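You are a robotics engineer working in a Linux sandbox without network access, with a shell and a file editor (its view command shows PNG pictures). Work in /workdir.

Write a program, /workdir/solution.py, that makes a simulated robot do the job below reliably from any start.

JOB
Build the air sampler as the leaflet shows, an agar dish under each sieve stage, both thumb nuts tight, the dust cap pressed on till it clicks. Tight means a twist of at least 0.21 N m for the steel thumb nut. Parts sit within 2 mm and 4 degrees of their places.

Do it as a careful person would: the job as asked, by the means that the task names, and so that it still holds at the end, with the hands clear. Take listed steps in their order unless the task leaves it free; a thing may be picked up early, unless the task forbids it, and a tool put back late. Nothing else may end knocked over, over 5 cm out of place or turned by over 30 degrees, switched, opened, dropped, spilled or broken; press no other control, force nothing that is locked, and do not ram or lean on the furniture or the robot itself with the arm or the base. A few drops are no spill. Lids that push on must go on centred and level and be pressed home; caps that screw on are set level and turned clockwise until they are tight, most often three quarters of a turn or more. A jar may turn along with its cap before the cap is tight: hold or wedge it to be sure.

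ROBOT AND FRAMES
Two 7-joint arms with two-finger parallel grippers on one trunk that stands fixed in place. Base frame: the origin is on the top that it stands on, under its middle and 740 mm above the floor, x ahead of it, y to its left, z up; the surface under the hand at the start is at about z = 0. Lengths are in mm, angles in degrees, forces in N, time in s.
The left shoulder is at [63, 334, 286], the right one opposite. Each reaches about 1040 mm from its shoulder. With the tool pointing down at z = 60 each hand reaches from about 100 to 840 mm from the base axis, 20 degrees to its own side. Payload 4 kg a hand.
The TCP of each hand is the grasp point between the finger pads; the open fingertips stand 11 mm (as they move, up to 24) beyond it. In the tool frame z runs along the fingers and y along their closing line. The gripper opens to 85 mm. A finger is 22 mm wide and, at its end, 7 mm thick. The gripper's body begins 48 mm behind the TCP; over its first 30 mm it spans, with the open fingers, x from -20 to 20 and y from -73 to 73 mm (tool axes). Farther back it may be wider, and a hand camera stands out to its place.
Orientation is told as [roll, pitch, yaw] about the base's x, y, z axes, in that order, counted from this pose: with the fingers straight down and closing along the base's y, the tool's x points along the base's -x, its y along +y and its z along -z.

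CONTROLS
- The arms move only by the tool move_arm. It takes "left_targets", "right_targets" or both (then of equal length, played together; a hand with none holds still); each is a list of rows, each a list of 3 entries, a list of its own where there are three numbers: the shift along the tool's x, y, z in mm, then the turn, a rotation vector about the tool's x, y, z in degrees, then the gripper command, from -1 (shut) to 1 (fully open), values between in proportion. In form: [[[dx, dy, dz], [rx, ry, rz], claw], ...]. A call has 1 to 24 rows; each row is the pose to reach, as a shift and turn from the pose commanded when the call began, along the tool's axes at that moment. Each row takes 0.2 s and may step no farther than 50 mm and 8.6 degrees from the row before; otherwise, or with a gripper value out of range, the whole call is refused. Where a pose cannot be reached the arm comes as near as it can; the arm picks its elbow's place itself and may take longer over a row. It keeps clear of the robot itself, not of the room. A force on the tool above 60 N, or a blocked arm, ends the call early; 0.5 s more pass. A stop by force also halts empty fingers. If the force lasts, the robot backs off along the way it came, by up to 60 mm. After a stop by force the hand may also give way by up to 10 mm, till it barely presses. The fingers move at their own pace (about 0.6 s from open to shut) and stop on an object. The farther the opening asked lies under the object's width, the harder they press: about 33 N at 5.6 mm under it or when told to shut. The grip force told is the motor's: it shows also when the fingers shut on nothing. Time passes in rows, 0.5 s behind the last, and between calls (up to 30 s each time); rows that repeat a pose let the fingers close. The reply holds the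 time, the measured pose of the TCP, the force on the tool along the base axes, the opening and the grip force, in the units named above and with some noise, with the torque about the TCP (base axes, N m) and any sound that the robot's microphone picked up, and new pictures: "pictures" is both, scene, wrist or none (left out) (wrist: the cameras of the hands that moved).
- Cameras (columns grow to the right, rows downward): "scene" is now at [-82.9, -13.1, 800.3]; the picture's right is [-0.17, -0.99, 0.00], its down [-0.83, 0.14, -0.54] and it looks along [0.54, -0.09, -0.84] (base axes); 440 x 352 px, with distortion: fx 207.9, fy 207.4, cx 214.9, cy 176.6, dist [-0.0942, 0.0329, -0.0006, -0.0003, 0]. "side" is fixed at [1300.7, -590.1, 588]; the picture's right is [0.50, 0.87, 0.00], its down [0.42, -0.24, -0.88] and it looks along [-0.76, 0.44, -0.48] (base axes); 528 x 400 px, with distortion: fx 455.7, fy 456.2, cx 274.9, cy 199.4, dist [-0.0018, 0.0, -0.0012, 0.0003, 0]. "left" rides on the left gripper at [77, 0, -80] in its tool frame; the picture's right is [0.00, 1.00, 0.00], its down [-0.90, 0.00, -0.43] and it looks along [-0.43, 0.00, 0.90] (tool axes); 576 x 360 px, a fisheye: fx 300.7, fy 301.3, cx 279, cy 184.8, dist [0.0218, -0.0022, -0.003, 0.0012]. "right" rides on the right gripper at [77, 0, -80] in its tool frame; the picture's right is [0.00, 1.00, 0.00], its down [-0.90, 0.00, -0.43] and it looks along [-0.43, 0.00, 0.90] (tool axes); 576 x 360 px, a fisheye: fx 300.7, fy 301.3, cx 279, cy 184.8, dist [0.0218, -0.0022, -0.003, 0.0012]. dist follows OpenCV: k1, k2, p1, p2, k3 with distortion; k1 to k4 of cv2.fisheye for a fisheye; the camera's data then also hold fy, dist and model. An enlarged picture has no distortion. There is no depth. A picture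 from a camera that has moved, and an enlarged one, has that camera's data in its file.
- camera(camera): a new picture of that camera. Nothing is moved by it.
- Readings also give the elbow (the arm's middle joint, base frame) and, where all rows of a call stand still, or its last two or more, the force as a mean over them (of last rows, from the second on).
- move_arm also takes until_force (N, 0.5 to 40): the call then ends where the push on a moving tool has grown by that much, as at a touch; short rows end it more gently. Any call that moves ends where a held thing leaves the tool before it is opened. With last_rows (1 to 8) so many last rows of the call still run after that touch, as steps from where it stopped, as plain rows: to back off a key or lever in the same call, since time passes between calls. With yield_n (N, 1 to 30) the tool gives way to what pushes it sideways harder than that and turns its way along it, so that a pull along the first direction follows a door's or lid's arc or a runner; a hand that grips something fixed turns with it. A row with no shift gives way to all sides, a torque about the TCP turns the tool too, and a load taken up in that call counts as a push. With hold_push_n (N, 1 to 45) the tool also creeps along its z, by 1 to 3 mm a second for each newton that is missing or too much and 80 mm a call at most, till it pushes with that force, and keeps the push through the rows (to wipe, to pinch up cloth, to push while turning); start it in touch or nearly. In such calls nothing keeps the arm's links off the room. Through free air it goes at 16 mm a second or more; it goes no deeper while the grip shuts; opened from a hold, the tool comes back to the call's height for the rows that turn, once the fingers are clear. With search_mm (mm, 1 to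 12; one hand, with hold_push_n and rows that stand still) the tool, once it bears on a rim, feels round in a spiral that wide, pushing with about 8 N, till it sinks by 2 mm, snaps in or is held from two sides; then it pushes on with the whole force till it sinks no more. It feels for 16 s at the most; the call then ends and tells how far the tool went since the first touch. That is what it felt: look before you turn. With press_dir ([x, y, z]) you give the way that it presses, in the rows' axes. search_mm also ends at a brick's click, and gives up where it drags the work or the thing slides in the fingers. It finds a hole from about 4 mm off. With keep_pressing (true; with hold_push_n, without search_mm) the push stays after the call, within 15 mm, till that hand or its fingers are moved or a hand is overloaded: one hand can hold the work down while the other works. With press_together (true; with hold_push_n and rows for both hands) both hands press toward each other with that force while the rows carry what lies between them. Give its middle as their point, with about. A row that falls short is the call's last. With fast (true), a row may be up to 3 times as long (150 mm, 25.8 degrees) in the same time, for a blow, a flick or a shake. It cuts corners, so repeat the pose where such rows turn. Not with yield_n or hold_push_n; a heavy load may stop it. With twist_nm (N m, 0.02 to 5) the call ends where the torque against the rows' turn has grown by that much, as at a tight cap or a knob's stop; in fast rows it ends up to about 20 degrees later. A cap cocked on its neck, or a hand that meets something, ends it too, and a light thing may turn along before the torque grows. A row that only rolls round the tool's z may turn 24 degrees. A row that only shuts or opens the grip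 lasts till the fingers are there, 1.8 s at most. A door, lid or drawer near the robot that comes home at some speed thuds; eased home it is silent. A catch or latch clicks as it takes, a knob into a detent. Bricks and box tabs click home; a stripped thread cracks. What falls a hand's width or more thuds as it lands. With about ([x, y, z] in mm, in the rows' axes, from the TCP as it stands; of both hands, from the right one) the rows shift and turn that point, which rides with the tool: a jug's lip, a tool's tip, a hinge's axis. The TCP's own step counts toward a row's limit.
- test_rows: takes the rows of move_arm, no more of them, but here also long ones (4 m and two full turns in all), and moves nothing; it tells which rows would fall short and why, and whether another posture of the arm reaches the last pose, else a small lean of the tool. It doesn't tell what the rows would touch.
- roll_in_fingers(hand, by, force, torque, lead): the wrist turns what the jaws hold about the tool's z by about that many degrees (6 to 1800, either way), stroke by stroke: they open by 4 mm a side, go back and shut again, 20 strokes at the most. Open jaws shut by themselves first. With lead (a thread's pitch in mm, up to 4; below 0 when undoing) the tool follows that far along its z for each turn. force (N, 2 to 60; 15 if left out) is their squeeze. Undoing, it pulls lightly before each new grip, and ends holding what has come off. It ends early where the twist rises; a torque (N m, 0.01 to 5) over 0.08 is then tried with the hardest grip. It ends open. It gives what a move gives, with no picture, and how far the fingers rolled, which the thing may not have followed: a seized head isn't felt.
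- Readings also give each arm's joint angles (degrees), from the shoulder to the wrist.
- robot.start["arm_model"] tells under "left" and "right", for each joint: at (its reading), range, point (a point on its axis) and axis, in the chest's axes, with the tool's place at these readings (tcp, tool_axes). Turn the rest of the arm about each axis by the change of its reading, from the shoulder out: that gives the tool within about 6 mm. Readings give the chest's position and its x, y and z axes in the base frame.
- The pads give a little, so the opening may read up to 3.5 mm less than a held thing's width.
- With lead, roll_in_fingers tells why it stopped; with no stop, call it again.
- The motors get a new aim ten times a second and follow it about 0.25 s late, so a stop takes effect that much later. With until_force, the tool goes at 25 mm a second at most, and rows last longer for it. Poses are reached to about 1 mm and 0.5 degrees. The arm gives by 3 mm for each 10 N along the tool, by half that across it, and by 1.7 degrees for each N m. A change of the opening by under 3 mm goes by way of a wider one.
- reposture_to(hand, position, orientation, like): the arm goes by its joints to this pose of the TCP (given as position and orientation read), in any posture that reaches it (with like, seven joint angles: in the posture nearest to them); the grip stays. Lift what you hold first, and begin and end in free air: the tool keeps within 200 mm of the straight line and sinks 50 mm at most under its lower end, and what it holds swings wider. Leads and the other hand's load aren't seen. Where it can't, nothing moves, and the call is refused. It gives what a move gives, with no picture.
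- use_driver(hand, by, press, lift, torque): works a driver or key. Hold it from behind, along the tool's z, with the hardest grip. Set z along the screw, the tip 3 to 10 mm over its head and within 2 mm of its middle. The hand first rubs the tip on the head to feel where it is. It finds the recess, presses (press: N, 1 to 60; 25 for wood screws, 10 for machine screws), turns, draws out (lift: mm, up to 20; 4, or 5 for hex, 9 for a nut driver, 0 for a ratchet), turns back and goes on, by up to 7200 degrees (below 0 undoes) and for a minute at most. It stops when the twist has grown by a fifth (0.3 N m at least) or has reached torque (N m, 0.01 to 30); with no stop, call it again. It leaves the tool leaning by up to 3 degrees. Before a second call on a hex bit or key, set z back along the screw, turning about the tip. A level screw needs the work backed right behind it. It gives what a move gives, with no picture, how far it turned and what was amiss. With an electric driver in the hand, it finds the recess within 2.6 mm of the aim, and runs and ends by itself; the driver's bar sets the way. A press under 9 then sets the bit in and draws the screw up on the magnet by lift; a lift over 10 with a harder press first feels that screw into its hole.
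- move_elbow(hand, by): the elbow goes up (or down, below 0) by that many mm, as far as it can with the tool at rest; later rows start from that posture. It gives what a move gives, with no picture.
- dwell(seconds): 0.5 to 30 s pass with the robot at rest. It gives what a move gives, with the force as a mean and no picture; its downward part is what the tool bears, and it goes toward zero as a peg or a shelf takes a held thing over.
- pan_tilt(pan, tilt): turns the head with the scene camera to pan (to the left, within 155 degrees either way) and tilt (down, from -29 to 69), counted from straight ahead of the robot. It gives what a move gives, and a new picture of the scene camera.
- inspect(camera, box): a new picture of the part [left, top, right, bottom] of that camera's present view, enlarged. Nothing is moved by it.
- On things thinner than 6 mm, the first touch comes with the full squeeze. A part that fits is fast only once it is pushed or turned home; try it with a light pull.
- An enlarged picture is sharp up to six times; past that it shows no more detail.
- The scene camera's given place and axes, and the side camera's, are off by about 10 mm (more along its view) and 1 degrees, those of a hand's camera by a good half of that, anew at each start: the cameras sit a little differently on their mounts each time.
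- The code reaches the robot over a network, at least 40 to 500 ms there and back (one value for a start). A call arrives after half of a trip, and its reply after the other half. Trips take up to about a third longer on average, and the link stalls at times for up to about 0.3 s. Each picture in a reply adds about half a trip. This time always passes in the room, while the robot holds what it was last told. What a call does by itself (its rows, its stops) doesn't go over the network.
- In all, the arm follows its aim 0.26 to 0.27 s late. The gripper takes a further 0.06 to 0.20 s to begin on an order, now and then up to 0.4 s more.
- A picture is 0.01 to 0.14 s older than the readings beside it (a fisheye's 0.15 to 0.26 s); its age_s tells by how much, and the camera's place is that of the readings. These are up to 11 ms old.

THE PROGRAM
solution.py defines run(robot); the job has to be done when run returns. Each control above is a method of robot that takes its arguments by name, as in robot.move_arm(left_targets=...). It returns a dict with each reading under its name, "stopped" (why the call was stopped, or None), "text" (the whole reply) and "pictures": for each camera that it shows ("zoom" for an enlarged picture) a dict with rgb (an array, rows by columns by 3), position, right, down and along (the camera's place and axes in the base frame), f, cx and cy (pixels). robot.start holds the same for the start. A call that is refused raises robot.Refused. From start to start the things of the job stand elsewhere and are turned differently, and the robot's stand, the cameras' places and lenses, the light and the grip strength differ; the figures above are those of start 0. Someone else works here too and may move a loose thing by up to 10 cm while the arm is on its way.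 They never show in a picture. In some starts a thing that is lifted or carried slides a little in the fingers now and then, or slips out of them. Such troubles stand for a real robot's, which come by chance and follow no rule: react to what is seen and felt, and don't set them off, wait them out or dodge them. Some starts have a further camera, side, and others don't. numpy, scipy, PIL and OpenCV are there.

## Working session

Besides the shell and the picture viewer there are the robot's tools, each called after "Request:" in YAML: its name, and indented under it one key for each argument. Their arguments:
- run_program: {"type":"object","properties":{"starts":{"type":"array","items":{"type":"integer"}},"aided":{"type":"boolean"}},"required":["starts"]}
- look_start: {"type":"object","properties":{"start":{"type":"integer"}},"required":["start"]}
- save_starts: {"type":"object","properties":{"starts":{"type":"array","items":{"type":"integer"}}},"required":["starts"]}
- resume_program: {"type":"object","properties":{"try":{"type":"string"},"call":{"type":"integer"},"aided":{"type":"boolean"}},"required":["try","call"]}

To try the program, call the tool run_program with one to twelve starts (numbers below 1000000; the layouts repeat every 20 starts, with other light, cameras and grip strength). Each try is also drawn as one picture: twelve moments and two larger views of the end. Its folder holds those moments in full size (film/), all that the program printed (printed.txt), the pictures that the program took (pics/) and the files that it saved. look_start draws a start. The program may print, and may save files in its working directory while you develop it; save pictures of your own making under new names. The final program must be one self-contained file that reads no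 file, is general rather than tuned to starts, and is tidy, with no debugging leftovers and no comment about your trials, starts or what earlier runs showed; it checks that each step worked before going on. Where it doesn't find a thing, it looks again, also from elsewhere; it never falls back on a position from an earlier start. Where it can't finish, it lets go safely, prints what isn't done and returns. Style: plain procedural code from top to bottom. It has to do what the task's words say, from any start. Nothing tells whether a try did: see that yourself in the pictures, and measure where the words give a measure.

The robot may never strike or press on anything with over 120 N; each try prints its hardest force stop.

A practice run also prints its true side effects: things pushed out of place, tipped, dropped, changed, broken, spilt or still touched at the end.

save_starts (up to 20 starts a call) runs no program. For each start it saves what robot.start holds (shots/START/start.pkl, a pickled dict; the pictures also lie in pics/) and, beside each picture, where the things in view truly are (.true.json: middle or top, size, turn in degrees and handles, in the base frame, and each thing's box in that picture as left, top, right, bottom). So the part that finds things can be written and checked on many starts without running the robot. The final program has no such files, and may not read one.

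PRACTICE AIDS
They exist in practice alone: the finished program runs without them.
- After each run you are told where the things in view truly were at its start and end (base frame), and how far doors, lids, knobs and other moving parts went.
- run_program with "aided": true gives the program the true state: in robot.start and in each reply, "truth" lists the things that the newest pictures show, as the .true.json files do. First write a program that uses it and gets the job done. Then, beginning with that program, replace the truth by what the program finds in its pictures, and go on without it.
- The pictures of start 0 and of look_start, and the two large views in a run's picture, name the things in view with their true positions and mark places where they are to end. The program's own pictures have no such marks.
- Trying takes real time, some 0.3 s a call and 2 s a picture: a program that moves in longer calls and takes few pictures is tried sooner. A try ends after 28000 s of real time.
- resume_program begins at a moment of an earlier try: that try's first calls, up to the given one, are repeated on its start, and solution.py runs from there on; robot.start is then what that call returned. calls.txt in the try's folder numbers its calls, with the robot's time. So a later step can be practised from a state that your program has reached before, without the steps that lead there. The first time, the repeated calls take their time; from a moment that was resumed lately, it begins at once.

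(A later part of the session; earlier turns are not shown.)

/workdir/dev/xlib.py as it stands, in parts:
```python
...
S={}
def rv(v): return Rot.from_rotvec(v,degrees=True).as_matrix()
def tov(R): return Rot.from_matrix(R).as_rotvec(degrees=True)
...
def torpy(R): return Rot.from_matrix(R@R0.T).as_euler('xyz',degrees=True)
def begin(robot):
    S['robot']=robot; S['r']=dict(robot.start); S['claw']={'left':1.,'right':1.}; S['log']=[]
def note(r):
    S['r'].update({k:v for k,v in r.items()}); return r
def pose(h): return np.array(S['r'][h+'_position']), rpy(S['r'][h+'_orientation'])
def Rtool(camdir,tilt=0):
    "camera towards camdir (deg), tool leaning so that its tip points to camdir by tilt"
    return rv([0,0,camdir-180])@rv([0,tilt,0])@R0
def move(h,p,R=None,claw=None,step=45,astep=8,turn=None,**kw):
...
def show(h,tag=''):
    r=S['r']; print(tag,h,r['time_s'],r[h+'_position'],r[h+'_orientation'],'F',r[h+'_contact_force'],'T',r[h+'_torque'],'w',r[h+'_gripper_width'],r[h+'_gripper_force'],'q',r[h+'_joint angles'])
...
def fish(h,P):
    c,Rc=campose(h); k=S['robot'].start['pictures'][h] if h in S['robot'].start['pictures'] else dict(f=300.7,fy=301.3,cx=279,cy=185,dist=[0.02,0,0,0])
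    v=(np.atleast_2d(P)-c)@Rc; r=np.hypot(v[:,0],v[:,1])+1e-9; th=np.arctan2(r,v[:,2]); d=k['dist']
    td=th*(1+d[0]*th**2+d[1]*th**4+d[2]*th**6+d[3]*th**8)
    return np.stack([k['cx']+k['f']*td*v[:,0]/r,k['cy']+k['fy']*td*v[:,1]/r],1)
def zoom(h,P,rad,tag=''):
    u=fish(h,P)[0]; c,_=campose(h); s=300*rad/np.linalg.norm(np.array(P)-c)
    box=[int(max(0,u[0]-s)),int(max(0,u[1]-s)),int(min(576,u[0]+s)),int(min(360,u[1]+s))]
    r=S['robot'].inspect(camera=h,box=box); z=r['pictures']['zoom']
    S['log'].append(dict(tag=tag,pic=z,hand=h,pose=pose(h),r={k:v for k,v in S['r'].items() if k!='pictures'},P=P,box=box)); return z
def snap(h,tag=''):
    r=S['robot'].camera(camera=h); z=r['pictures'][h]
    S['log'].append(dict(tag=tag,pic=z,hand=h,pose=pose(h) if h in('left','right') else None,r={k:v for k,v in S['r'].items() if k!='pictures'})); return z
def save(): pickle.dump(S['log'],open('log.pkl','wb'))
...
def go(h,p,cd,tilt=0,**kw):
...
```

View /workdir/dev/a.png

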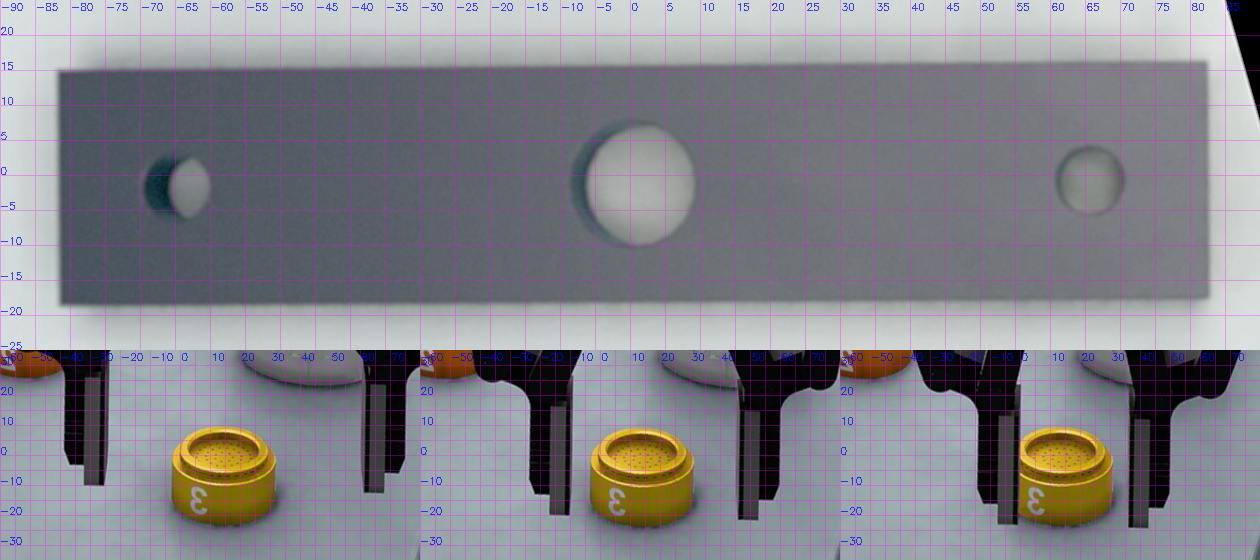

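```bash
cd /workdir; python3 -c "
import pickle,numpy as np
np.set_printoptions(suppress=True,linewidth=200,precision=3)
for i in range(20):
    s=pickle.load(open(f'shots/{i}/start.pkl','rb'))
    k=s['pictures']['right'];c=s['pictures']['scene']
    print(i,s['left_joint angles'],s['right_joint angles'],k['f'],k['cx'],k['cy'],k['dist'][0],c['position'],c['f'])
"
```

```text
0 [34.9, 9.8, -3.5, 77.9, 0.6, 92.3, 141.8] [115.1, -26.1, 72.2, 93.5, 24.9, 94.6, 137.3] 300.7 279.0 184.8 0.0218 [-82.9 -13.1 800.3] 207.9
1 [5.9, 5.3, 28.1, 91.9, -2.5, 83.4, -157.6] [45.8, 20.8, -0.3, 81.4, 0.1, 77.7, 133.8] 300.7 279.0 184.8 0.0218 [-98.5  10.  786.6] 188.4
2 [27.2, 41.1, -18.0, 44.2, 11.8, 96.0, 140.3] [23.1, 13.0, 56.2, 87.5, -10.8, 85.3, -146.7] 300.7 279.0 184.8 0.0218 [-85.5 -32.7 803.7] 242.9
3 [35.8, 28.3, -3.1, 46.3, 1.5, 105.4, 142.0] [93.8, -23.0, 61.6, 98.6, 20.2, 92.7, 146.7] 300.7 279.0 184.8 0.0218 [-85.6 -28.5 801.9] 237.3
4 [42.5, 36.3, -3.2, 37.0, 2.0, 106.7, 135.5] [-25.8, 25.7, 25.5, 71.9, -10.8, 84.5, -130.0] 300.7 279.0 184.8 0.0218 [-83.4 -18.3 800.9] 197.2
5 [60.9, 27.4, 16.0, 60.9, -7.3, 92.6, 133.1] [1.0, 19.8, 41.7, 79.0, -13.1, 86.0, -140.2] 300.7 279.0 184.8 0.0218 [-105.6  -36.8  789.1] 189.5
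6 [37.7, 48.1, -4.8, 28.8, 3.7, 103.2, 139.9] [13.7, 15.6, 52.5, 80.1, -12.3, 90.2, -142.3] 300.7 279.0 184.8 0.0218 [-84.6 -26.9 802.2] 200.4
7 [12.6, 7.9, -26.3, 84.5, 3.5, 88.4, 141.2] [12.1, 5.8, -24.0, 85.1, 2.3, 89.6, 144.0] 300.7 279.0 184.8 0.0218 [-93.6   9.  790. ] 243.9
8 [28.6, 44.4, -21.9, 43.5, 15.2, 94.1, 136.5] [95.1, -22.6, 61.0, 92.8, 19.9, 98.1, 146.8] 300.7 279.0 184.8 0.0218 [-92.9 -29.4 795.4] 217.2
9 [35.4, 30.6, -9.4, 49.6, 4.9, 100.2, 137.4] [86.7, -23.6, 55.8, 97.4, 19.5, 96.1, 148.8] 300.7 279.0 184.8 0.0218 [-88.3 -26.4 798.5] 182.2
10 [26.4, 37.4, -11.9, 44.8, 7.2, 98.3, 145.2] [113.4, -26.6, 72.2, 98.2, 25.3, 90.4, 137.1] 300.7 279.0 184.8 0.0218 [-85.1 -29.  797.2] 208.2
11 [37.3, 33.1, -9.9, 43.4, 5.5, 103.9, 135.8] [6.4, 24.0, 48.7, 77.1, -17.8, 86.6, -139.2] 300.7 279.0 184.8 0.0218 [-80.9 -25.8 805.8] 207.5
12 [30.0, 39.6, -8.4, 44.0, 5.3, 96.6, 144.1] [-0.3, 6.6, 32.2, 81.4, -3.5, 93.0, -147.8] 300.7 279.0 184.8 0.0218 [-83.7 -21.4 801.3] 232.0
13 [49.5, 35.2, 13.4, 46.0, -7.8, 99.5, 140.2] [-4.2, 0.5, 8.3, 84.4, -0.1, 95.2, -167.5] 300.7 279.0 184.8 0.0218 [-102.2  -15.9  784.9] 216.2
14 [44.3, 32.4, 5.4, 50.1, -2.9, 97.7, 139.8] [-1.8, 20.0, 39.1, 81.6, -12.5, 82.8, -139.2] 300.7 279.0 184.8 0.0218 [-80.2 -13.5 803.2] 233.2
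15 [40.7, 34.0, -3.5, 41.4, 2.0, 104.6, 136.9] [-29.0, 16.1, 14.0, 81.4, -3.9, 83.0, -137.0] 300.7 279.0 184.8 0.0218 [-101.5  -43.4  795.1] 214.8
16 [25.5, 23.4, -13.9, 60.1, 5.5, 97.1, 142.4] [93.5, -23.9, 57.9, 91.0, 20.5, 101.5, 146.3] 300.7 279.0 184.8 0.0218 [-79.2 -18.4 805.5] 241.6
17 [26.9, 24.4, -13.6, 59.2, 5.6, 96.8, 141.4] [69.2, -9.2, 36.9, 90.4, 5.5, 97.0, 148.0] 300.7 279.0 184.8 0.0218 [-75.1 -27.3 813.9] 210.4
18 [30.2, 39.7, -7.8, 40.2, 5.1, 100.3, 144.7] [124.1, -36.6, 71.8, 102.7, 34.5, 90.3, 123.8] 300.7 279.0 184.8 0.0218 [-98.9  -5.7 785.9] 214.1
19 [40.1, 29.8, 1.5, 49.3, -0.8, 100.9, 141.1] [92.7, -24.8, 57.2, 93.4, 21.0, 99.9, 145.7] 300.7 279.0 184.8 0.0218 [-84.2 -18.8 800.3] 247.7
```

```bash
cd /workdir; cat > dev/top.py <<'E'
import pickle,cv2,numpy as np,sys
sys.path.insert(0,'/workdir/dev')
def project(k,P):
    v=(P-k['position'])@np.array([k['right'],k['down'],k['along']]).T
    z=np.maximum(v[...,2],1e-3); x,y=v[...,0]/z,v[...,1]/z; d=k['dist']
    if k['model']=='fisheye':
        r=np.hypot(x,y)+1e-9; t=np.arctan(r); s=t*(1+d[0]*t**2+d[1]*t**4+d[2]*t**6+d[3]*t**8)/r
    else:
        r2=x*x+y*y; s=1+d[0]*r2+d[1]*r2*r2
    return np.stack([k['cx']+k['f']*x*s,k['cy']+k['fy']*y*s],-1)
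ims=[]
for i in (1,5,7,13,18,15,9,16):
    s=pickle.load(open(f'shots/{i}/start.pkl','rb')); k=s['pictures']['scene']
    X,Y=np.meshgrid(np.arange(1100,-350,-3.),np.arange(650,-650,-3.),indexing='ij')
    u=project(k,np.stack([X,Y,0*X],-1)).astype('f')
    im=cv2.remap(np.ascontiguousarray(k['rgb'][:,:,::-1]),u[...,0],u[...,1],cv2.INTER_CUBIC)
    for x,y in ((0,0),(60,330),(60,-330)): cv2.circle(im,(int((650-y)/3),int((1100-x)/3)),15,(0,0,255),1)
    cv2.putText(im,str(i),(5,20),0,0.7,(0,0,255),2); ims.append(im)
cv2.imwrite('dev/a.png',np.vstack([np.hstack(ims[:4]),np.hstack(ims[4:])]))
E
python3 dev/top.py
```

```text
(no output)
```

View /workdir/dev/a.png

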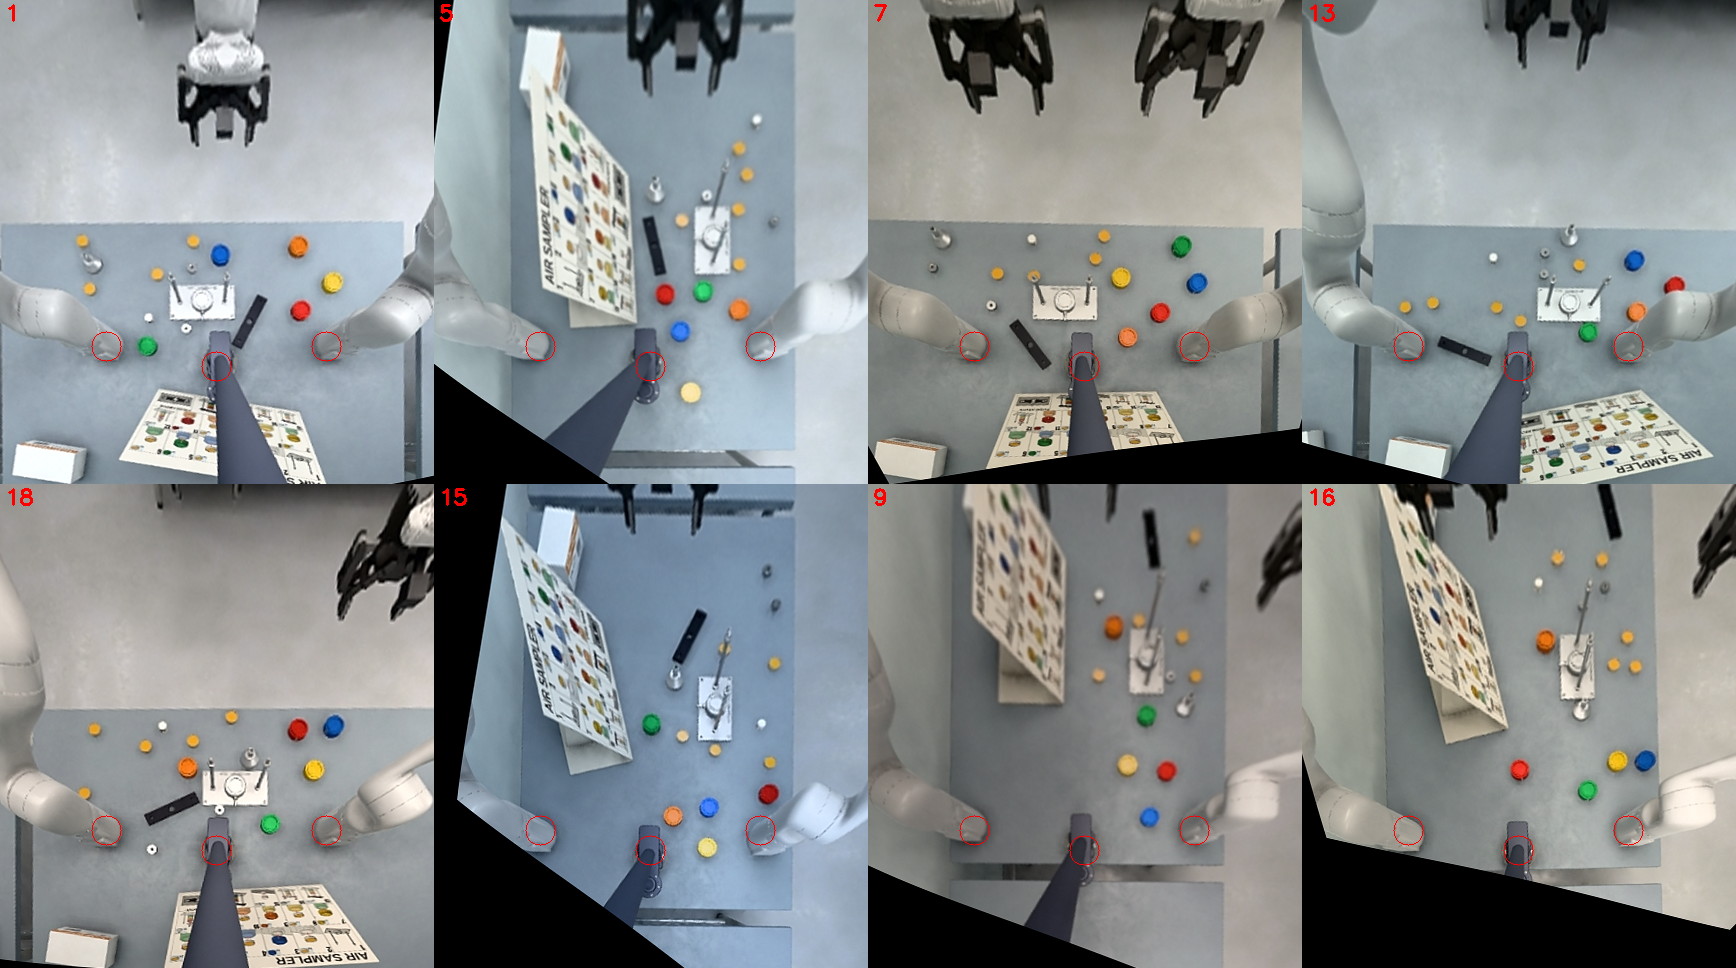

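```bash
cd /workdir; cat >> dev/xlib.py <<'E'
def ik(h,p,cd,tilt):
    s=1 if h=='right' else -1; R=Rtool(cd,tilt); W=np.array(p)-309.4*R[:,2]-[60,-330*s,285.8]
    r=np.hypot(*W[:2]); d=np.hypot(r,W[2]); a,b=420.8,314.3
    q4=np.degrees(np.arccos(np.clip((d*d-a*a-b*b)/(2*a*b),-1,1))); q2=np.degrees(np.arctan2(r,W[2])-np.arccos(np.clip((d*d+a*a-b*b)/(2*a*d),-1,1)))
    q1=np.degrees(np.arctan2(W[1],W[0])); F=rv([0,0,q1])@rv([0,q2+q4,0]); M=F.T@R@np.diag([-1,-1,1.])
    e=Rot.from_matrix(M).as_euler('ZYZ',degrees=True)
    return [s*q1,q2,0,q4,-s*-e[0],e[1],-s*e[2]]
def repost(h,p,cd,tilt):
    q=[float(v) for v in ik(h,p,cd,tilt)]; print('like',np.round(q))
    r=note(S['robot'].reposture_to(hand=h,position=[float(v) for v in p],orientation=[float(v) for v in torpy(Rtool(cd,tilt))],like=q))
    S['cd'+h]=cd; S['t'+h]=tilt; return r
E
cat > solution.py <<'E'
import sys; sys.path.insert(0,'/workdir/dev')
from xlib import *
def run(robot):
    begin(robot); t=time.time(); print('wall',time.strftime('%X'))
    def T(s):
        nonlocal t; print('  real',s,round(time.time()-t,1)); t=time.time()
    for h,s in (('left',1),('right',-1)):
        try:
            r=repost(h,[360,250*s,420],-10*s,0); show(h); print([l for l in r['text'].split('\n') if not l.startswith(('left','right','chest','head','time'))])
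        except robot.Refused as e: print('refused',e); return
        T('repost')
    h='right'
    for p,cd,tl in (([450,-250,380],20,25),([450,-250,380],110,0),([640,-300,300],-40,0),([330,-330,260],-90,0)):
        go(h,p,cd,tl); show(h,'go'); print('   ik',np.round(ik(h,p,cd,tl))); T('go')
    p=np.array([400,-330,260.])
    go(h,p,0,0); print('err',pose(h)[0]-p,tov(pose(h)[1]@Rtool(0).T).round(2))
    for i in range(2): note(robot.dwell(seconds=0.5)); print('dwell',pose(h)[0]-p,tov(pose(h)[1]@Rtool(0).T).round(2))
    for i in range(4): move(h,p,Rtool(0)); print('corr',pose(h)[0]-p,tov(pose(h)[1]@Rtool(0).T).round(2))
    note(robot.dwell(seconds=0.5)); print('dwell',pose(h)[0]-p,tov(pose(h)[1]@Rtool(0).T).round(2))
    T('small')
    P,R=pose(h)
    for tgt in ([100,-60,200],[170,-340,100],[1000,-300,100]):
        d=R.T@(np.array(tgt)-P); rows=[[list(d*k/6),[0,0,0],1] for k in range(1,7)]
        r=robot.test_rows(right_targets=rows); print({k:v for k,v in r.items() if k not in('truth','pictures')})
    T('test')
    snap(h,'a'); T('fish'); zoom(h,[0,0,60],130,'clampr') if 0 else None
    r=robot.inspect(camera=h,box=[140,30,440,330]); T('zoom wide'); r=robot.inspect(camera=h,box=[240,130,340,230]); T('zoom'); snap('scene'); T('scene'); r=robot.inspect(camera='scene',box=[100,80,320,256]); T('scenezoom')
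    k=robot.start['pictures']['side']; v=np.array([0,0,90])-k['position']; z=v@k['along']
    u=k['cx']+k['f']*(v@k['right'])/z; w=k['cy']+k['f']*(v@k['down'])/z; s=k['f']*130/z
    r=robot.inspect(camera='side',box=[int(max(0,u-s)),int(max(0,w-s)),int(u+s),int(w+s)]); S['log'].append(dict(tag='side',pic=r['pictures']['zoom']))
    go(h,[300,-200,300],120,0); zoom(h,[0,0,100],150,'clamp') if fish(h,[0,0,100])[0][1]>20 else None; snap(h,'clampfull')
    save(); print('wall',time.strftime('%X'))
E
```

```text
(no output)
```

Request:
run_program:
  starts: [18,4,0]
  aided: true

```text
start 18: the program ran to its end; ended at 54 s after 26 calls; force stops 0; side effects: none; picture: runs/005_start18/film.png
truly, at the start (base frame, mm): agar dish middle [392.0, -40.0, 7.0], turned 143.0 degrees; blue sieve stage middle [362.0, -338.0, 13.0], turned -25.0 degrees; agar dish middle [358.0, 360.0, 7.0], turned -73.0 degrees; green sieve stage middle [78.0, -151.0, 13.0], turned 51.0 degrees; agar dish middle [308.0, 211.0, 7.0], turned 169.0 degrees; yellow sieve stage middle [233.0, -279.0, 13.0], turned -112.0 degrees; agar dish middle [323.0, 72.0, 7.0], turned -31.0 degrees; orange sieve stage middle [242.0, 87.0, 13.0], turned 158.0 degrees; agar dish middle [170.0, 390.0, 7.0], turned 112.0 degrees; red sieve stage middle [353.0, -234.0, 13.0], turned 20.0 degrees; inlet cone middle [271.0, -93.0, 28.0], turned 58.0 degrees; black yoke middle [126.0, 135.0, 5.0], turned 114.0 degrees; steel thumb nut middle [119.0, -4.0, 8.0], turned 1.0 degrees; steel thumb nut middle [5.0, 192.0, 8.0], turned 50.0 degrees; white dust cap middle [365.0, 160.0, 8.0], turned -115.0 degrees
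truly, at the end (base frame, mm): agar dish middle [392.0, -40.0, 7.0], turned 143.0 degrees; blue sieve stage middle [362.0, -338.0, 13.0], turned -25.0 degrees; agar dish middle [358.0, 360.0, 7.0], turned -73.0 degrees; green sieve stage middle [78.0, -151.0, 13.0], turned 51.0 degrees; agar dish middle [308.0, 211.0, 7.0], turned 169.0 degrees; yellow sieve stage middle [233.0, -279.0, 13.0], turned -112.0 degrees; agar dish middle [323.0, 72.0, 7.0], turned -31.0 degrees; orange sieve stage middle [242.0, 87.0, 13.0], turned 158.0 degrees; agar dish middle [170.0, 390.0, 7.0], turned 112.0 degrees; red sieve stage middle [353.0, -234.0, 13.0], turned 20.0 degrees; inlet cone middle [271.0, -93.0, 28.0], turned 58.0 degrees; black yoke middle [126.0, 135.0, 5.0], turned 114.0 degrees; steel thumb nut middle [119.0, -4.0, 8.0], turned 1.0 degrees; steel thumb nut middle [5.0, 192.0, 8.0], turned 50.0 degrees; white dust cap middle [365.0, 160.0, 8.0], turned -115.0 degrees
 [15. -0.  0. 86.  0. 94. -5.]
 right 16.2 [359.8, -250.1, 419.9] [0.2, 0.0, -169.9] F [0.0, -0.6, -1.3] T [0.02, -0.02, 0.0] w 85.3 0.0 q [27.0, -0.8, 12.0, 86.6, 0.4, 94.2, -4.9]
[]
  real repost 4.8
go right 17.9 [450.6, -250.4, 379.4] [-0.3, 24.8, -160.2] F [-0.5, -0.2, -0.9] T [-0.03, -0.02, -0.01] w 85.3 0.0 q [24.4, -6.1, 15.4, 104.0, -3.9, 57.7, 12.4]
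   ik [  8.  -6.   0. 104.   6.  58.  15.]
  real go 1.6
go right 21.4 [449.6, -249.7, 380.7] [0.1, -0.1, -69.9] F [0.6, 0.4, -0.7] T [0.0, -0.02, -0.01] w 85.3 0.0 q [23.1, 11.2, 14.8, 80.6, -2.8, 88.4, 101.6]
   ik [12. 12.  0. 80.  0. 88. 98.]
  real go 2.5
go right 27.4 [638.9, -301.1, 300.8] [0.0, 0.4, 140.0] F [0.8, 0.0, -0.4] T [0.01, 0.02, -0.03] w 85.3 0.1 q [20.8, 42.2, 44.1, 53.0, -27.8, 93.1, -27.0]
   ik [  3.  39.   0.  51.  -0.  90. -43.]
  real go 3.9
go right 30.2 [329.5, -329.0, 260.0] [-0.2, -0.3, 89.8] F [-0.4, 0.0, -0.4] T [-0.01, -0.01, 0.03] w 85.3 0.0 q [65.4, -7.2, 60.6, 119.2, 6.7, 64.3, -98.1]
   ik [  0.  -2.   0. 118.   0.  64. -90.]
  real go 2.1
err [1.4 0.  0. ] [-0.5  0.4  0.4]
dwell [ 1.1  0.  -0.1] [-0.4  0.4  0.2]
dwell [ 1.1  0.  -0.1] [-0.5  0.4  0.2]
corr [-0.2  0.2 -0.4] [ 0.  -0.1  0.3]
corr [0.2 0.1 0.9] [-0.  -0.2 -0.2]
corr [ 0.3  0.4 -0.2] [ 0.1  0.3 -0.3]
corr [-0.2 -0.6 -0.5] [ 0.  -0.1  0.3]
dwell [ 0.  -0.5 -0.4] [ 0.  -0.2  0.3]
  real small 10.7
{'stopped': None, 'text': 'every row is in reach', 'every row is in reach': ''}
{'stopped': None, 'text': 'right hand would fall short: row 5, 6 (row 5: joint 4 at its end (1 is at the shoulder); short by 25.0 mm and 0.0 degrees; no clear posture reaches the last pose from here; it does with the tool turned by [-21.0, 21.0, 0.0] degrees about the base axes)', 'right hand would fall short': 'row 5, 6 (row 5: joint 4 at its end (1 is at the shoulder); short by 25.0 mm and 0.0 degrees; no clear posture reaches the last pose from here; it does with the tool turned by [-21.0, 21.0, 0.0] degrees about the base axes)'}
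{'stopped': None, 'text': 'right hand would fall short: row 4, 5, 6 (row 4: joint 4 at its end (1 is at the shoulder); short by 25.0 mm and 0.0 degrees; no clear posture reaches the last pose from here)', 'right hand would fall short': 'row 4, 5, 6 (row 4: joint 4 at its end (1 is at the shoulder); short by 25.0 mm and 0.0 degrees; no clear posture reaches the last pose from here)'}
  real test 2.2
  real fish 2.6
  real zoom wide 2.3
  real zoom 2.1
  real scene 1.5
  real scenezoom 1.2
wall 19:10:49

start 4: the program ran to its end; ended at 42 s after 26 calls; force stops 0; side effects: none; picture: runs/005_start4/film.png
truly, at the start (base frame, mm): agar dish middle [419.0, -261.0, 7.0], turned -68.0 degrees; blue sieve stage middle [258.0, -186.0, 13.0], turned -102.0 degrees; agar dish middle [738.0, -103.0, 7.0], turned 138.0 degrees; green sieve stage middle [130.0, -177.0, 13.0], turned -76.0 degrees; agar dish middle [869.0, -300.0, 7.0], turned -40.0 degrees; yellow sieve stage middle [365.0, -168.0, 13.0], turned 162.0 degrees; agar dish middle [428.0, -360.0, 7.0], turned -71.0 degrees; orange sieve stage middle [338.0, -310.0, 13.0], turned 148.0 degrees; agar dish middle [836.0, -146.0, 7.0], turned 148.0 degrees; red sieve stage middle [175.0, -89.0, 13.0], turned -103.0 degrees; inlet cone middle [905.0, -142.0, 28.0], turned -87.0 degrees; black yoke middle [711.0, -266.0, 5.0], turned -97.0 degrees; steel thumb nut middle [595.0, -350.0, 8.0], turned 9.0 degrees; steel thumb nut middle [792.0, -33.0, 8.0], turned 151.0 degrees; white dust cap middle [694.0, 88.0, 8.0], turned -172.0 degrees; sampler leaflet middle [403.0, 157.0, 133.0], turned 12.0 degrees
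truly, at the end (base frame, mm): agar dish middle [419.0, -261.0, 7.0], turned -68.0 degrees; blue sieve stage middle [258.0, -186.0, 13.0], turned -102.0 degrees; agar dish middle [738.0, -103.0, 7.0], turned 138.0 degrees; green sieve stage middle [130.0, -177.0, 13.0], turned -76.0 degrees; agar dish middle [869.0, -300.0, 7.0], turned -40.0 degrees; yellow sieve stage middle [365.0, -168.0, 13.0], turned 162.0 degrees; agar dish middle [428.0, -360.0, 7.0], turned -71.0 degrees; orange sieve stage middle [338.0, -310.0, 13.0], turned 148.0 degrees; agar dish middle [836.0, -146.0, 7.0], turned 148.0 degrees; red sieve stage middle [175.0, -89.0, 13.0], turned -103.0 degrees; inlet cone middle [905.0, -142.0, 28.0], turned -87.0 degrees; black yoke middle [711.0, -266.0, 5.0], turned -97.0 degrees; steel thumb nut middle [595.0, -350.0, 8.0], turned 9.0 degrees; steel thumb nut middle [792.0, -33.0, 8.0], turned 151.0 degrees; white dust cap middle [694.0, 88.0, 8.0], turned -172.0 degrees; sampler leaflet middle [403.0, 157.0, 133.0], turned 12.0 degrees
ke [15. -0.  0. 86.  0. 94. -5.]
 right 15.0 [359.6, -250.0, 420.2] [-0.1, -0.2, -170.3] F [0.3, 0.0, 0.1] T [-0.02, -0.01, 0.01] w 85.5 0.1 q [7.9, -0.1, -6.7, 85.9, -0.1, 94.4, -4.9]
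[]
  real repost 4.5
go right 16.4 [450.5, -248.7, 381.3] [0.2, 24.9, -159.5] F [0.7, -0.1, -0.9] T [0.04, -0.05, 0.01] w 85.5 0.0 q [12.1, -5.7, 4.1, 103.5, -5.5, 57.9, 14.4]
   ik [  8.  -6.   0. 104.   6.  58.  15.]
  real go 1.4
go right 19.5 [449.4, -250.9, 379.0] [0.4, 0.2, -70.0] F [-0.2, 0.6, -0.2] T [0.02, -0.03, 0.02] w 85.5 0.1 q [13.1, 11.0, 2.6, 80.9, -0.7, 87.7, 99.4]
   ik [12. 12.  0. 80.  0. 88. 98.]
  real go 2.0
go right 24.8 [637.4, -300.1, 300.5] [0.1, -0.3, 140.4] F [-1.0, 0.5, 0.3] T [0.0, 0.0, -0.01] w 85.5 0.2 q [15.8, 40.5, 31.1, 52.3, -19.7, 91.8, -31.2]
   ik [  3.  39.   0.  51.  -0.  90. -43.]
  real go 3.9
go right 27.1 [331.9, -331.0, 258.9] [-0.4, 0.1, 89.8] F [-0.4, -0.4, 0.5] T [-0.02, -0.06, 0.02] w 85.5 0.0 q [43.0, -3.8, 41.5, 118.9, 2.9, 63.6, -93.1]
   ik [  0.  -2.   0. 118.   0.  64. -90.]
  real go 1.3
err [-0.3  2.3  0.2] [-0.   0.1  0.2]
dwell [-0.6  2.2  0.1] [-0.   0.1 -0. ]
dwell [-0.6  2.2  0.1] [-0.   0.1 -0. ]
corr [ 0.2 -0.5  0.2] [-0.   0.1 -0. ]
corr [-0.6  0.9  0.2] [ 0.   0.1 -0. ]
corr [ 0.2 -0.3  0.1] [-0.   0.1 -0. ]
corr [ 0.2 -0.2  0. ] [-0.   0.1 -0. ]
dwell [ 0.2 -0.3  0. ] [-0.   0.1 -0. ]
  real small 7.6
{'stopped': None, 'text': 'every row is in reach', 'every row is in reach': ''}
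{'stopped': None, 'text': 'right hand would fall short: row 5, 6 (row 5: joint 4 at its end (1 is at the shoulder); short by 33.0 mm and 0.0 degrees; no clear posture reaches the last pose from here; it does with the tool turned by [-21.0, 21.0, 0.0] degrees about the base axes)', 'right hand would fall short': 'row 5, 6 (row 5: joint 4 at its end (1 is at the shoulder); short by 33.0 mm and 0.0 degrees; no clear posture reaches the last pose from here; it does with the tool turned by [-21.0, 21.0, 0.0] degrees about the base axes)'}
{'stopped': None, 'text': 'right hand would fall short: row 4, 5, 6 (row 4: joint 4 at its end (1 is at the shoulder); short by 28.0 mm and 0.0 degrees; no clear posture reaches the last pose from here)', 'right hand would fall short': 'row 4, 5, 6 (row 4: joint 4 at its end (1 is at the shoulder); short by 28.0 mm and 0.0 degrees; no clear posture reaches the last pose from here)'}
  real test 1.6
  real fish 2.2
  real zoom wide 2.2
  real zoom 2.0
  real scene 1.2
  real scenezoom 0.9
wall 19:10:41

start 0: the program ran to its end; ended at 46 s after 26 calls; force stops 0; side effects: none; picture: runs/005_start0/film.png
truly, at the start (base frame, mm): agar dish middle [376.0, -269.0, 7.0], turned 4.0 degrees; blue sieve stage middle [382.0, -169.0, 13.0], turned 137.0 degrees; agar dish middle [818.0, -157.0, 7.0], turned -12.0 degrees; green sieve stage middle [285.0, -156.0, 13.0], turned 27.0 degrees; agar dish middle [704.0, -190.0, 7.0], turned -173.0 degrees; yellow sieve stage middle [236.0, -319.0, 13.0], turned 104.0 degrees; agar dish middle [933.0, -51.0, 7.0], turned -35.0 degrees; orange sieve stage middle [117.0, -169.0, 13.0], turned -142.0 degrees; agar dish middle [728.0, -389.0, 7.0], turned -9.0 degrees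; red sieve stage middle [552.0, -79.0, 13.0], turned -76.0 degrees; inlet cone middle [542.0, -282.0, 28.0], turned -34.0 degrees; black yoke middle [811.0, 42.0, 5.0], turned -85.0 degrees; steel thumb nut middle [714.0, -127.0, 8.0], turned -48.0 degrees; steel thumb nut middle [848.0, -316.0, 8.0], turned -48.0 degrees; white dust cap middle [736.0, -277.0, 8.0], turned -37.0 degrees; sampler leaflet middle [405.0, 120.0, 133.0], turned 13.0 degrees
truly, at the end (base frame, mm): agar dish middle [376.0, -269.0, 7.0], turned 4.0 degrees; blue sieve stage middle [382.0, -169.0, 13.0], turned 137.0 degrees; agar dish middle [818.0, -157.0, 7.0], turned -12.0 degrees; green sieve stage middle [285.0, -156.0, 13.0], turned 27.0 degrees; agar dish middle [704.0, -190.0, 7.0], turned -173.0 degrees; yellow sieve stage middle [236.0, -319.0, 13.0], turned 104.0 degrees; agar dish middle [933.0, -51.0, 7.0], turned -35.0 degrees; orange sieve stage middle [117.0, -169.0, 13.0], turned -142.0 degrees; agar dish middle [728.0, -389.0, 7.0], turned -9.0 degrees; red sieve stage middle [552.0, -79.0, 13.0], turned -76.0 degrees; inlet cone middle [542.0, -282.0, 28.0], turned -34.0 degrees; black yoke middle [811.0, 42.0, 5.0], turned -85.0 degrees; steel thumb nut middle [714.0, -127.0, 8.0], turned -48.0 degrees; steel thumb nut middle [848.0, -316.0, 8.0], turned -48.0 degrees; white dust cap middle [736.0, -277.0, 8.0], turned -37.0 degrees; sampler leaflet middle [405.0, 120.0, 133.0], turned 13.0 degrees
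like [15. -0.  0. 86.  0. 94. -5.]
 right 16.3 [360.4, -250.4, 419.9] [0.2, 0.0, -169.9] F [-0.4, -0.3, -0.7] T [0.0, -0.01, -0.02] w 85.4 0.1 q [27.1, -0.7, 12.1, 86.5, 0.4, 94.2, -4.9]
[]
  real repost 5.2
go right 17.8 [451.4, -249.7, 379.0] [0.0, 24.7, -160.0] F [1.0, -0.4, -0.4] T [-0.01, 0.02, -0.01] w 85.4 0.0 q [24.5, -6.0, 15.3, 103.9, -3.6, 57.6, 12.3]
   ik [  8.  -6.   0. 104.   6.  58.  15.]
  real go 1.4
go right 20.9 [448.1, -249.3, 380.9] [0.2, 0.3, -70.1] F [-0.1, 0.0, 0.7] T [0.04, -0.03, 0.01] w 85.4 0.0 q [23.0, 11.0, 14.9, 80.8, -3.2, 88.4, 101.7]
   ik [12. 12.  0. 80.  0. 88. 98.]
  real go 2.0
go right 26.4 [640.1, -301.7, 301.0] [-0.2, 0.2, 140.0] F [-0.2, -0.6, 0.5] T [0.0, -0.02, -0.01] w 85.4 0.0 q [20.5, 42.4, 44.0, 52.6, -28.1, 93.4, -26.9]
   ik [  3.  39.   0.  51.  -0.  90. -43.]
  real go 4.0
go right 29.0 [331.0, -328.2, 264.6] [-0.2, 0.3, 90.3] F [-0.5, -0.1, -0.5] T [0.04, -0.01, -0.01] w 85.4 0.0 q [66.7, -7.5, 60.7, 118.3, 7.5, 65.4, -99.0]
   ik [  0.  -2.   0. 118.   0.  64. -90.]
  real go 1.5
err [-0.2 -0.8 -4.6] [ 0.1  0.5 -0.2]
dwell [-0.3 -0.8 -4.6] [ 0.1  0.4 -0.3]
dwell [-0.3 -0.8 -4.6] [ 0.1  0.4 -0.3]
corr [-0.3  0.1 -0.4] [ 0.  -0.1  0.2]
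corr [-0.3  0.1 -0.6] [0.  0.  0.2]
corr [ 0.6 -0.9  0.5] [-0.  -0.1 -0.3]
corr [-0.2  0.3  0.3] [0.  0.  0.2]
dwell [-0.1  0.3  0.3] [0.  0.  0.2]
  real small 7.8
{'stopped': None, 'text': 'every row is in reach', 'every row is in reach': ''}
{'stopped': None, 'text': 'right hand would fall short: row 5, 6 (row 5: joint 4 at its end (1 is at the shoulder); short by 23.0 mm and 0.0 degrees; no clear posture reaches the last pose from here; it does with the tool turned by [-21.0, 21.0, 0.0] degrees about the base axes)', 'right hand would fall short': 'row 5, 6 (row 5: joint 4 at its end (1 is at the shoulder); short by 23.0 mm and 0.0 degrees; no clear posture reaches the last pose from here; it does with the tool turned by [-21.0, 21.0, 0.0] degrees about the base axes)'}
{'stopped': None, 'text': 'right hand would fall short: row 4, 5, 6 (row 4: joint 4 at its end (1 is at the shoulder); short by 28.0 mm and 0.0 degrees; no clear posture reaches the last pose from here)', 'right hand would fall short': 'row 4, 5, 6 (row 4: joint 4 at its end (1 is at the shoulder); short by 28.0 mm and 0.0 degrees; no clear posture reaches the last pose from here)'}
  real test 2.1
  real fish 2.4
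  real zoom wide 2.3
  real zoom 2.1
  real scene 1.1
  real scenezoom 0.9
wall 19:10:43
```

```bash
cd /workdir; python3 - <<'E'
import pickle,cv2,numpy as np
ims=[]
def rect(k,o,ea,eb,ar,br,s):
    a,b=np.meshgrid(np.arange(ar[0],ar[1],1/s),np.arange(br[1],br[0],-1/s))
    P=np.array(o)+a[...,None]*np.array(ea)+b[...,None]*np.array(eb)-k['position']
    d=P@k['along']; u=k['cx']+k['f']*(P@k['right'])/d; v=k['cy']+k['f']*(P@k['down'])/d
    im=cv2.remap(np.ascontiguousarray(k['rgb'][:,:,::-1]),u.astype('f'),v.astype('f'),cv2.INTER_CUBIC); im=(255*(im/255.)**.6).astype('u1'); ov=im.copy()
    for v in range(-200,900,20):
        X=int((v-ar[0])*s); cv2.line(ov,(X,0),(X,im.shape[0]),(255,0,255),1); Y=int((br[1]-v)*s); cv2.line(ov,(0,Y),(im.shape[1],Y),(255,0,255),1)
        if v%40==0: cv2.putText(im,str(v),(X+1,10),0,0.33,(0,0,255)); cv2.putText(im,str(v),(0,Y-1),0,0.33,(0,0,255))
    return cv2.addWeighted(im,.75,ov,.25,0)
for r in ('18','0'):
    L=pickle.load(open(f'runs/005_start{r}/log.pkl','rb')); print([l['tag'] for l in L])
    k=[l for l in L if l['tag']=='side'][0]['pic']; print(k['position'])
    ims.append(rect(k,[0,0,0],[1,0,0],[0,0,1],(-130,130),(-20,220),1.8) if r=='18' else rect(k,[0,0,0],[0,1,0],[0,0,1],(-130,130),(-20,220),1.8))
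    if r=='18':
        k=[l for l in L if l['tag']=='clamp'][0]['pic']; print(k['position']); ims.append(cv2.resize(k['rgb'][:,:,::-1],(432,432)))
s=pickle.load(open('shots/3/start.pkl','rb'))
for i in range(20): print(i,pickle.load(open(f'shots/{i}/start.pkl','rb'))['pictures']['side']['position'],end=' ')
cv2.imwrite('dev/a.png',np.hstack(ims))
E
```

```text
['a', '', 'side', 'clampfull']
[613.9 804.9 541.9]Traceback (most recent call last):
  File "<stdin>", line 17, in <module>
IndexError: list index out of range
```

View /workdir/dev/a.png

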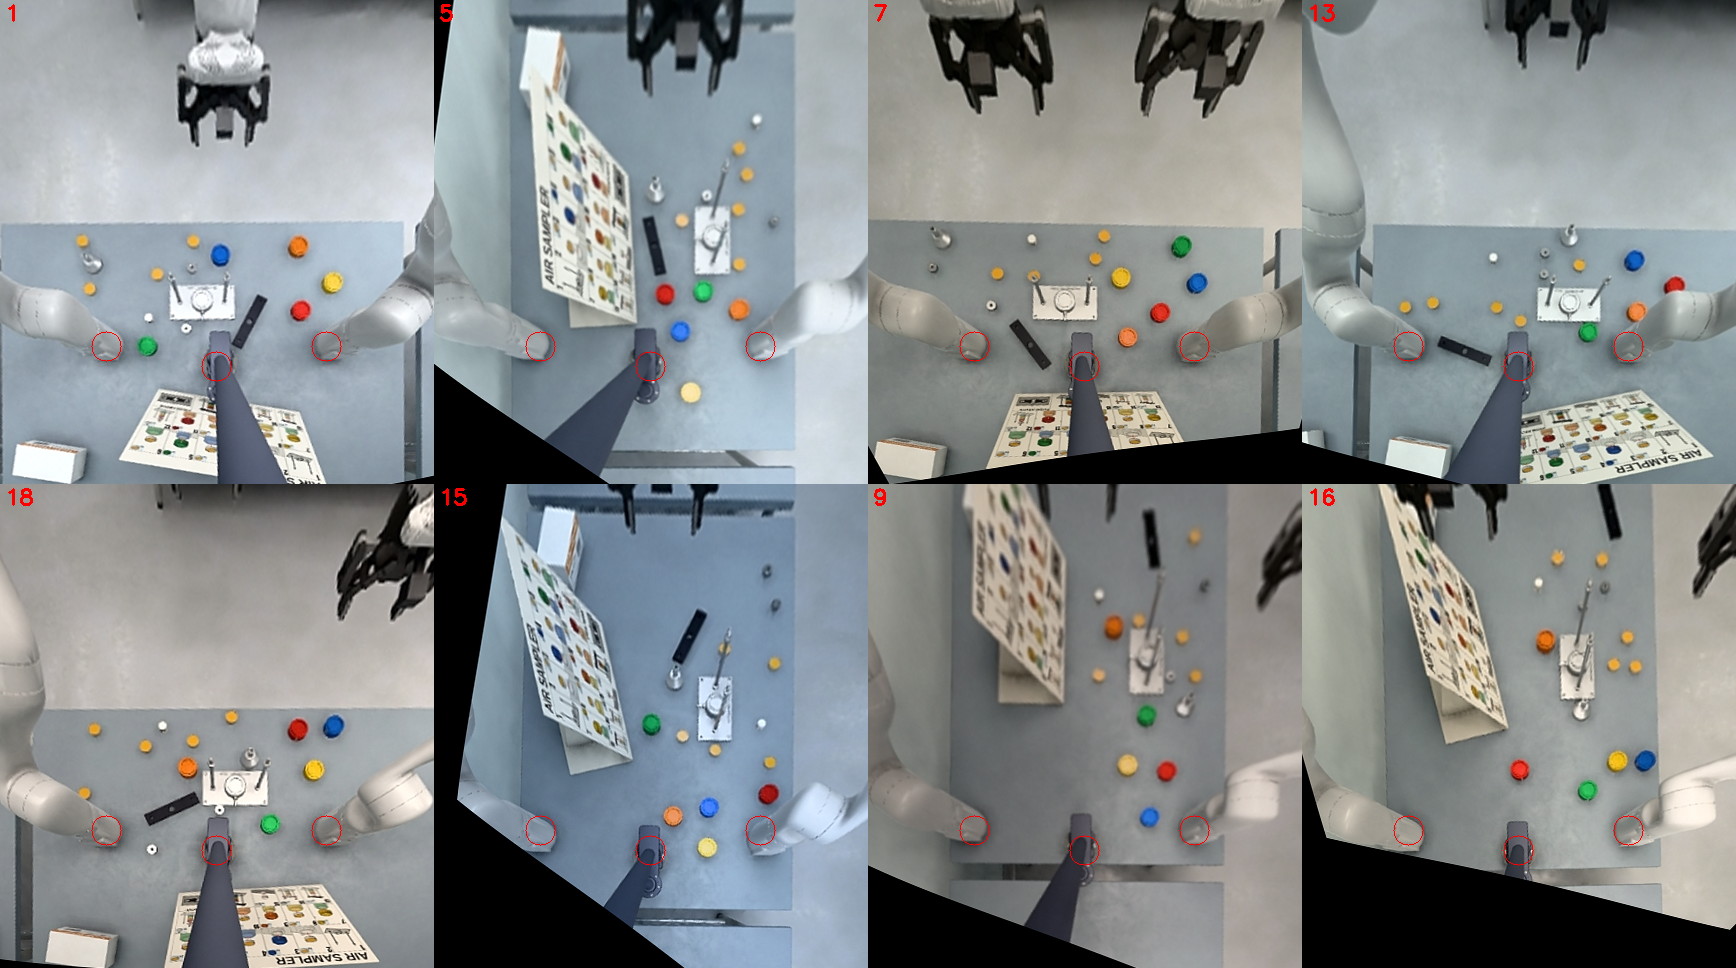

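```bash
cd /workdir; rm -f dev/a.png; cat > solution.py <<'E'
import sys; sys.path.insert(0,'/workdir/dev')
from xlib import *
def run(robot):
    begin(robot)
    repost('left',[360,250,420],-10,0); h='right'; p=np.array([400,-330,260.]); repost(h,p,0,0)
    out=[]
    def rep(tag): out.append(f"{tag} {(pose(h)[0]-p).round(1)} {tov(pose(h)[1]@Rtool(0).T).round(1)}")
    def rel(d,n=1,hold=0,**kw):
        nonlocal p
        dd=Rtool(0).T@np.array(d,float); p=p+d
        note(robot.move_arm(right_targets=[[list(dd*min(k,n)/n),[0,0,0],1] for k in range(1,n+1+hold)],**kw)); rep(d)
    rep('rep')
    for i in range(2): rel([0,0,0])
    for i in range(3): rel([0,0,-10])
    rel([0,0,-30],8)
    for i in range(4): rel([.3,0,0])
    for i in range(4): rel([-.3,0,0])
    for i in range(3): rel([0,.3,0])
    for i in range(3): rel([0,-.3,0])
    for i in range(2): rel([0,0,-5])
    rel([0,0,20]); rel([0,0,-20],until_force=5); rel([0,0,20]); rel([0,0,-20],4)
    print('\n'.join(out))
    t=S['r']['time_s']; repost(h,p,0,0); print(S['r']['time_s']-t); rep('rep'); print(out[-1])
    go(h,[250,-330,260],60,0); go(h,[60,-130,300],60,25); show(h)
    snap(h,'full'); zoom(h,[0,0,80],150,'clamp1')
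    go(h,[200,-200,300],60,25); go(h,[160,0,300],90,25);  show(h); snap(h,'full')
    P,R=pose(h); go(h,[160,-20,300],90,0); P,R=pose(h)
    for tgt in ([60,0,300],[119,-4,30],[100,-4,130]):
        d=R.T@(np.array(tgt)-P); rows=[[list(d*k/20),[0,0,0],0] for k in range(1,21)]
        print(tgt,robot.test_rows(right_targets=rows)['text'])
    save()
E
```

```text
(no output)
```

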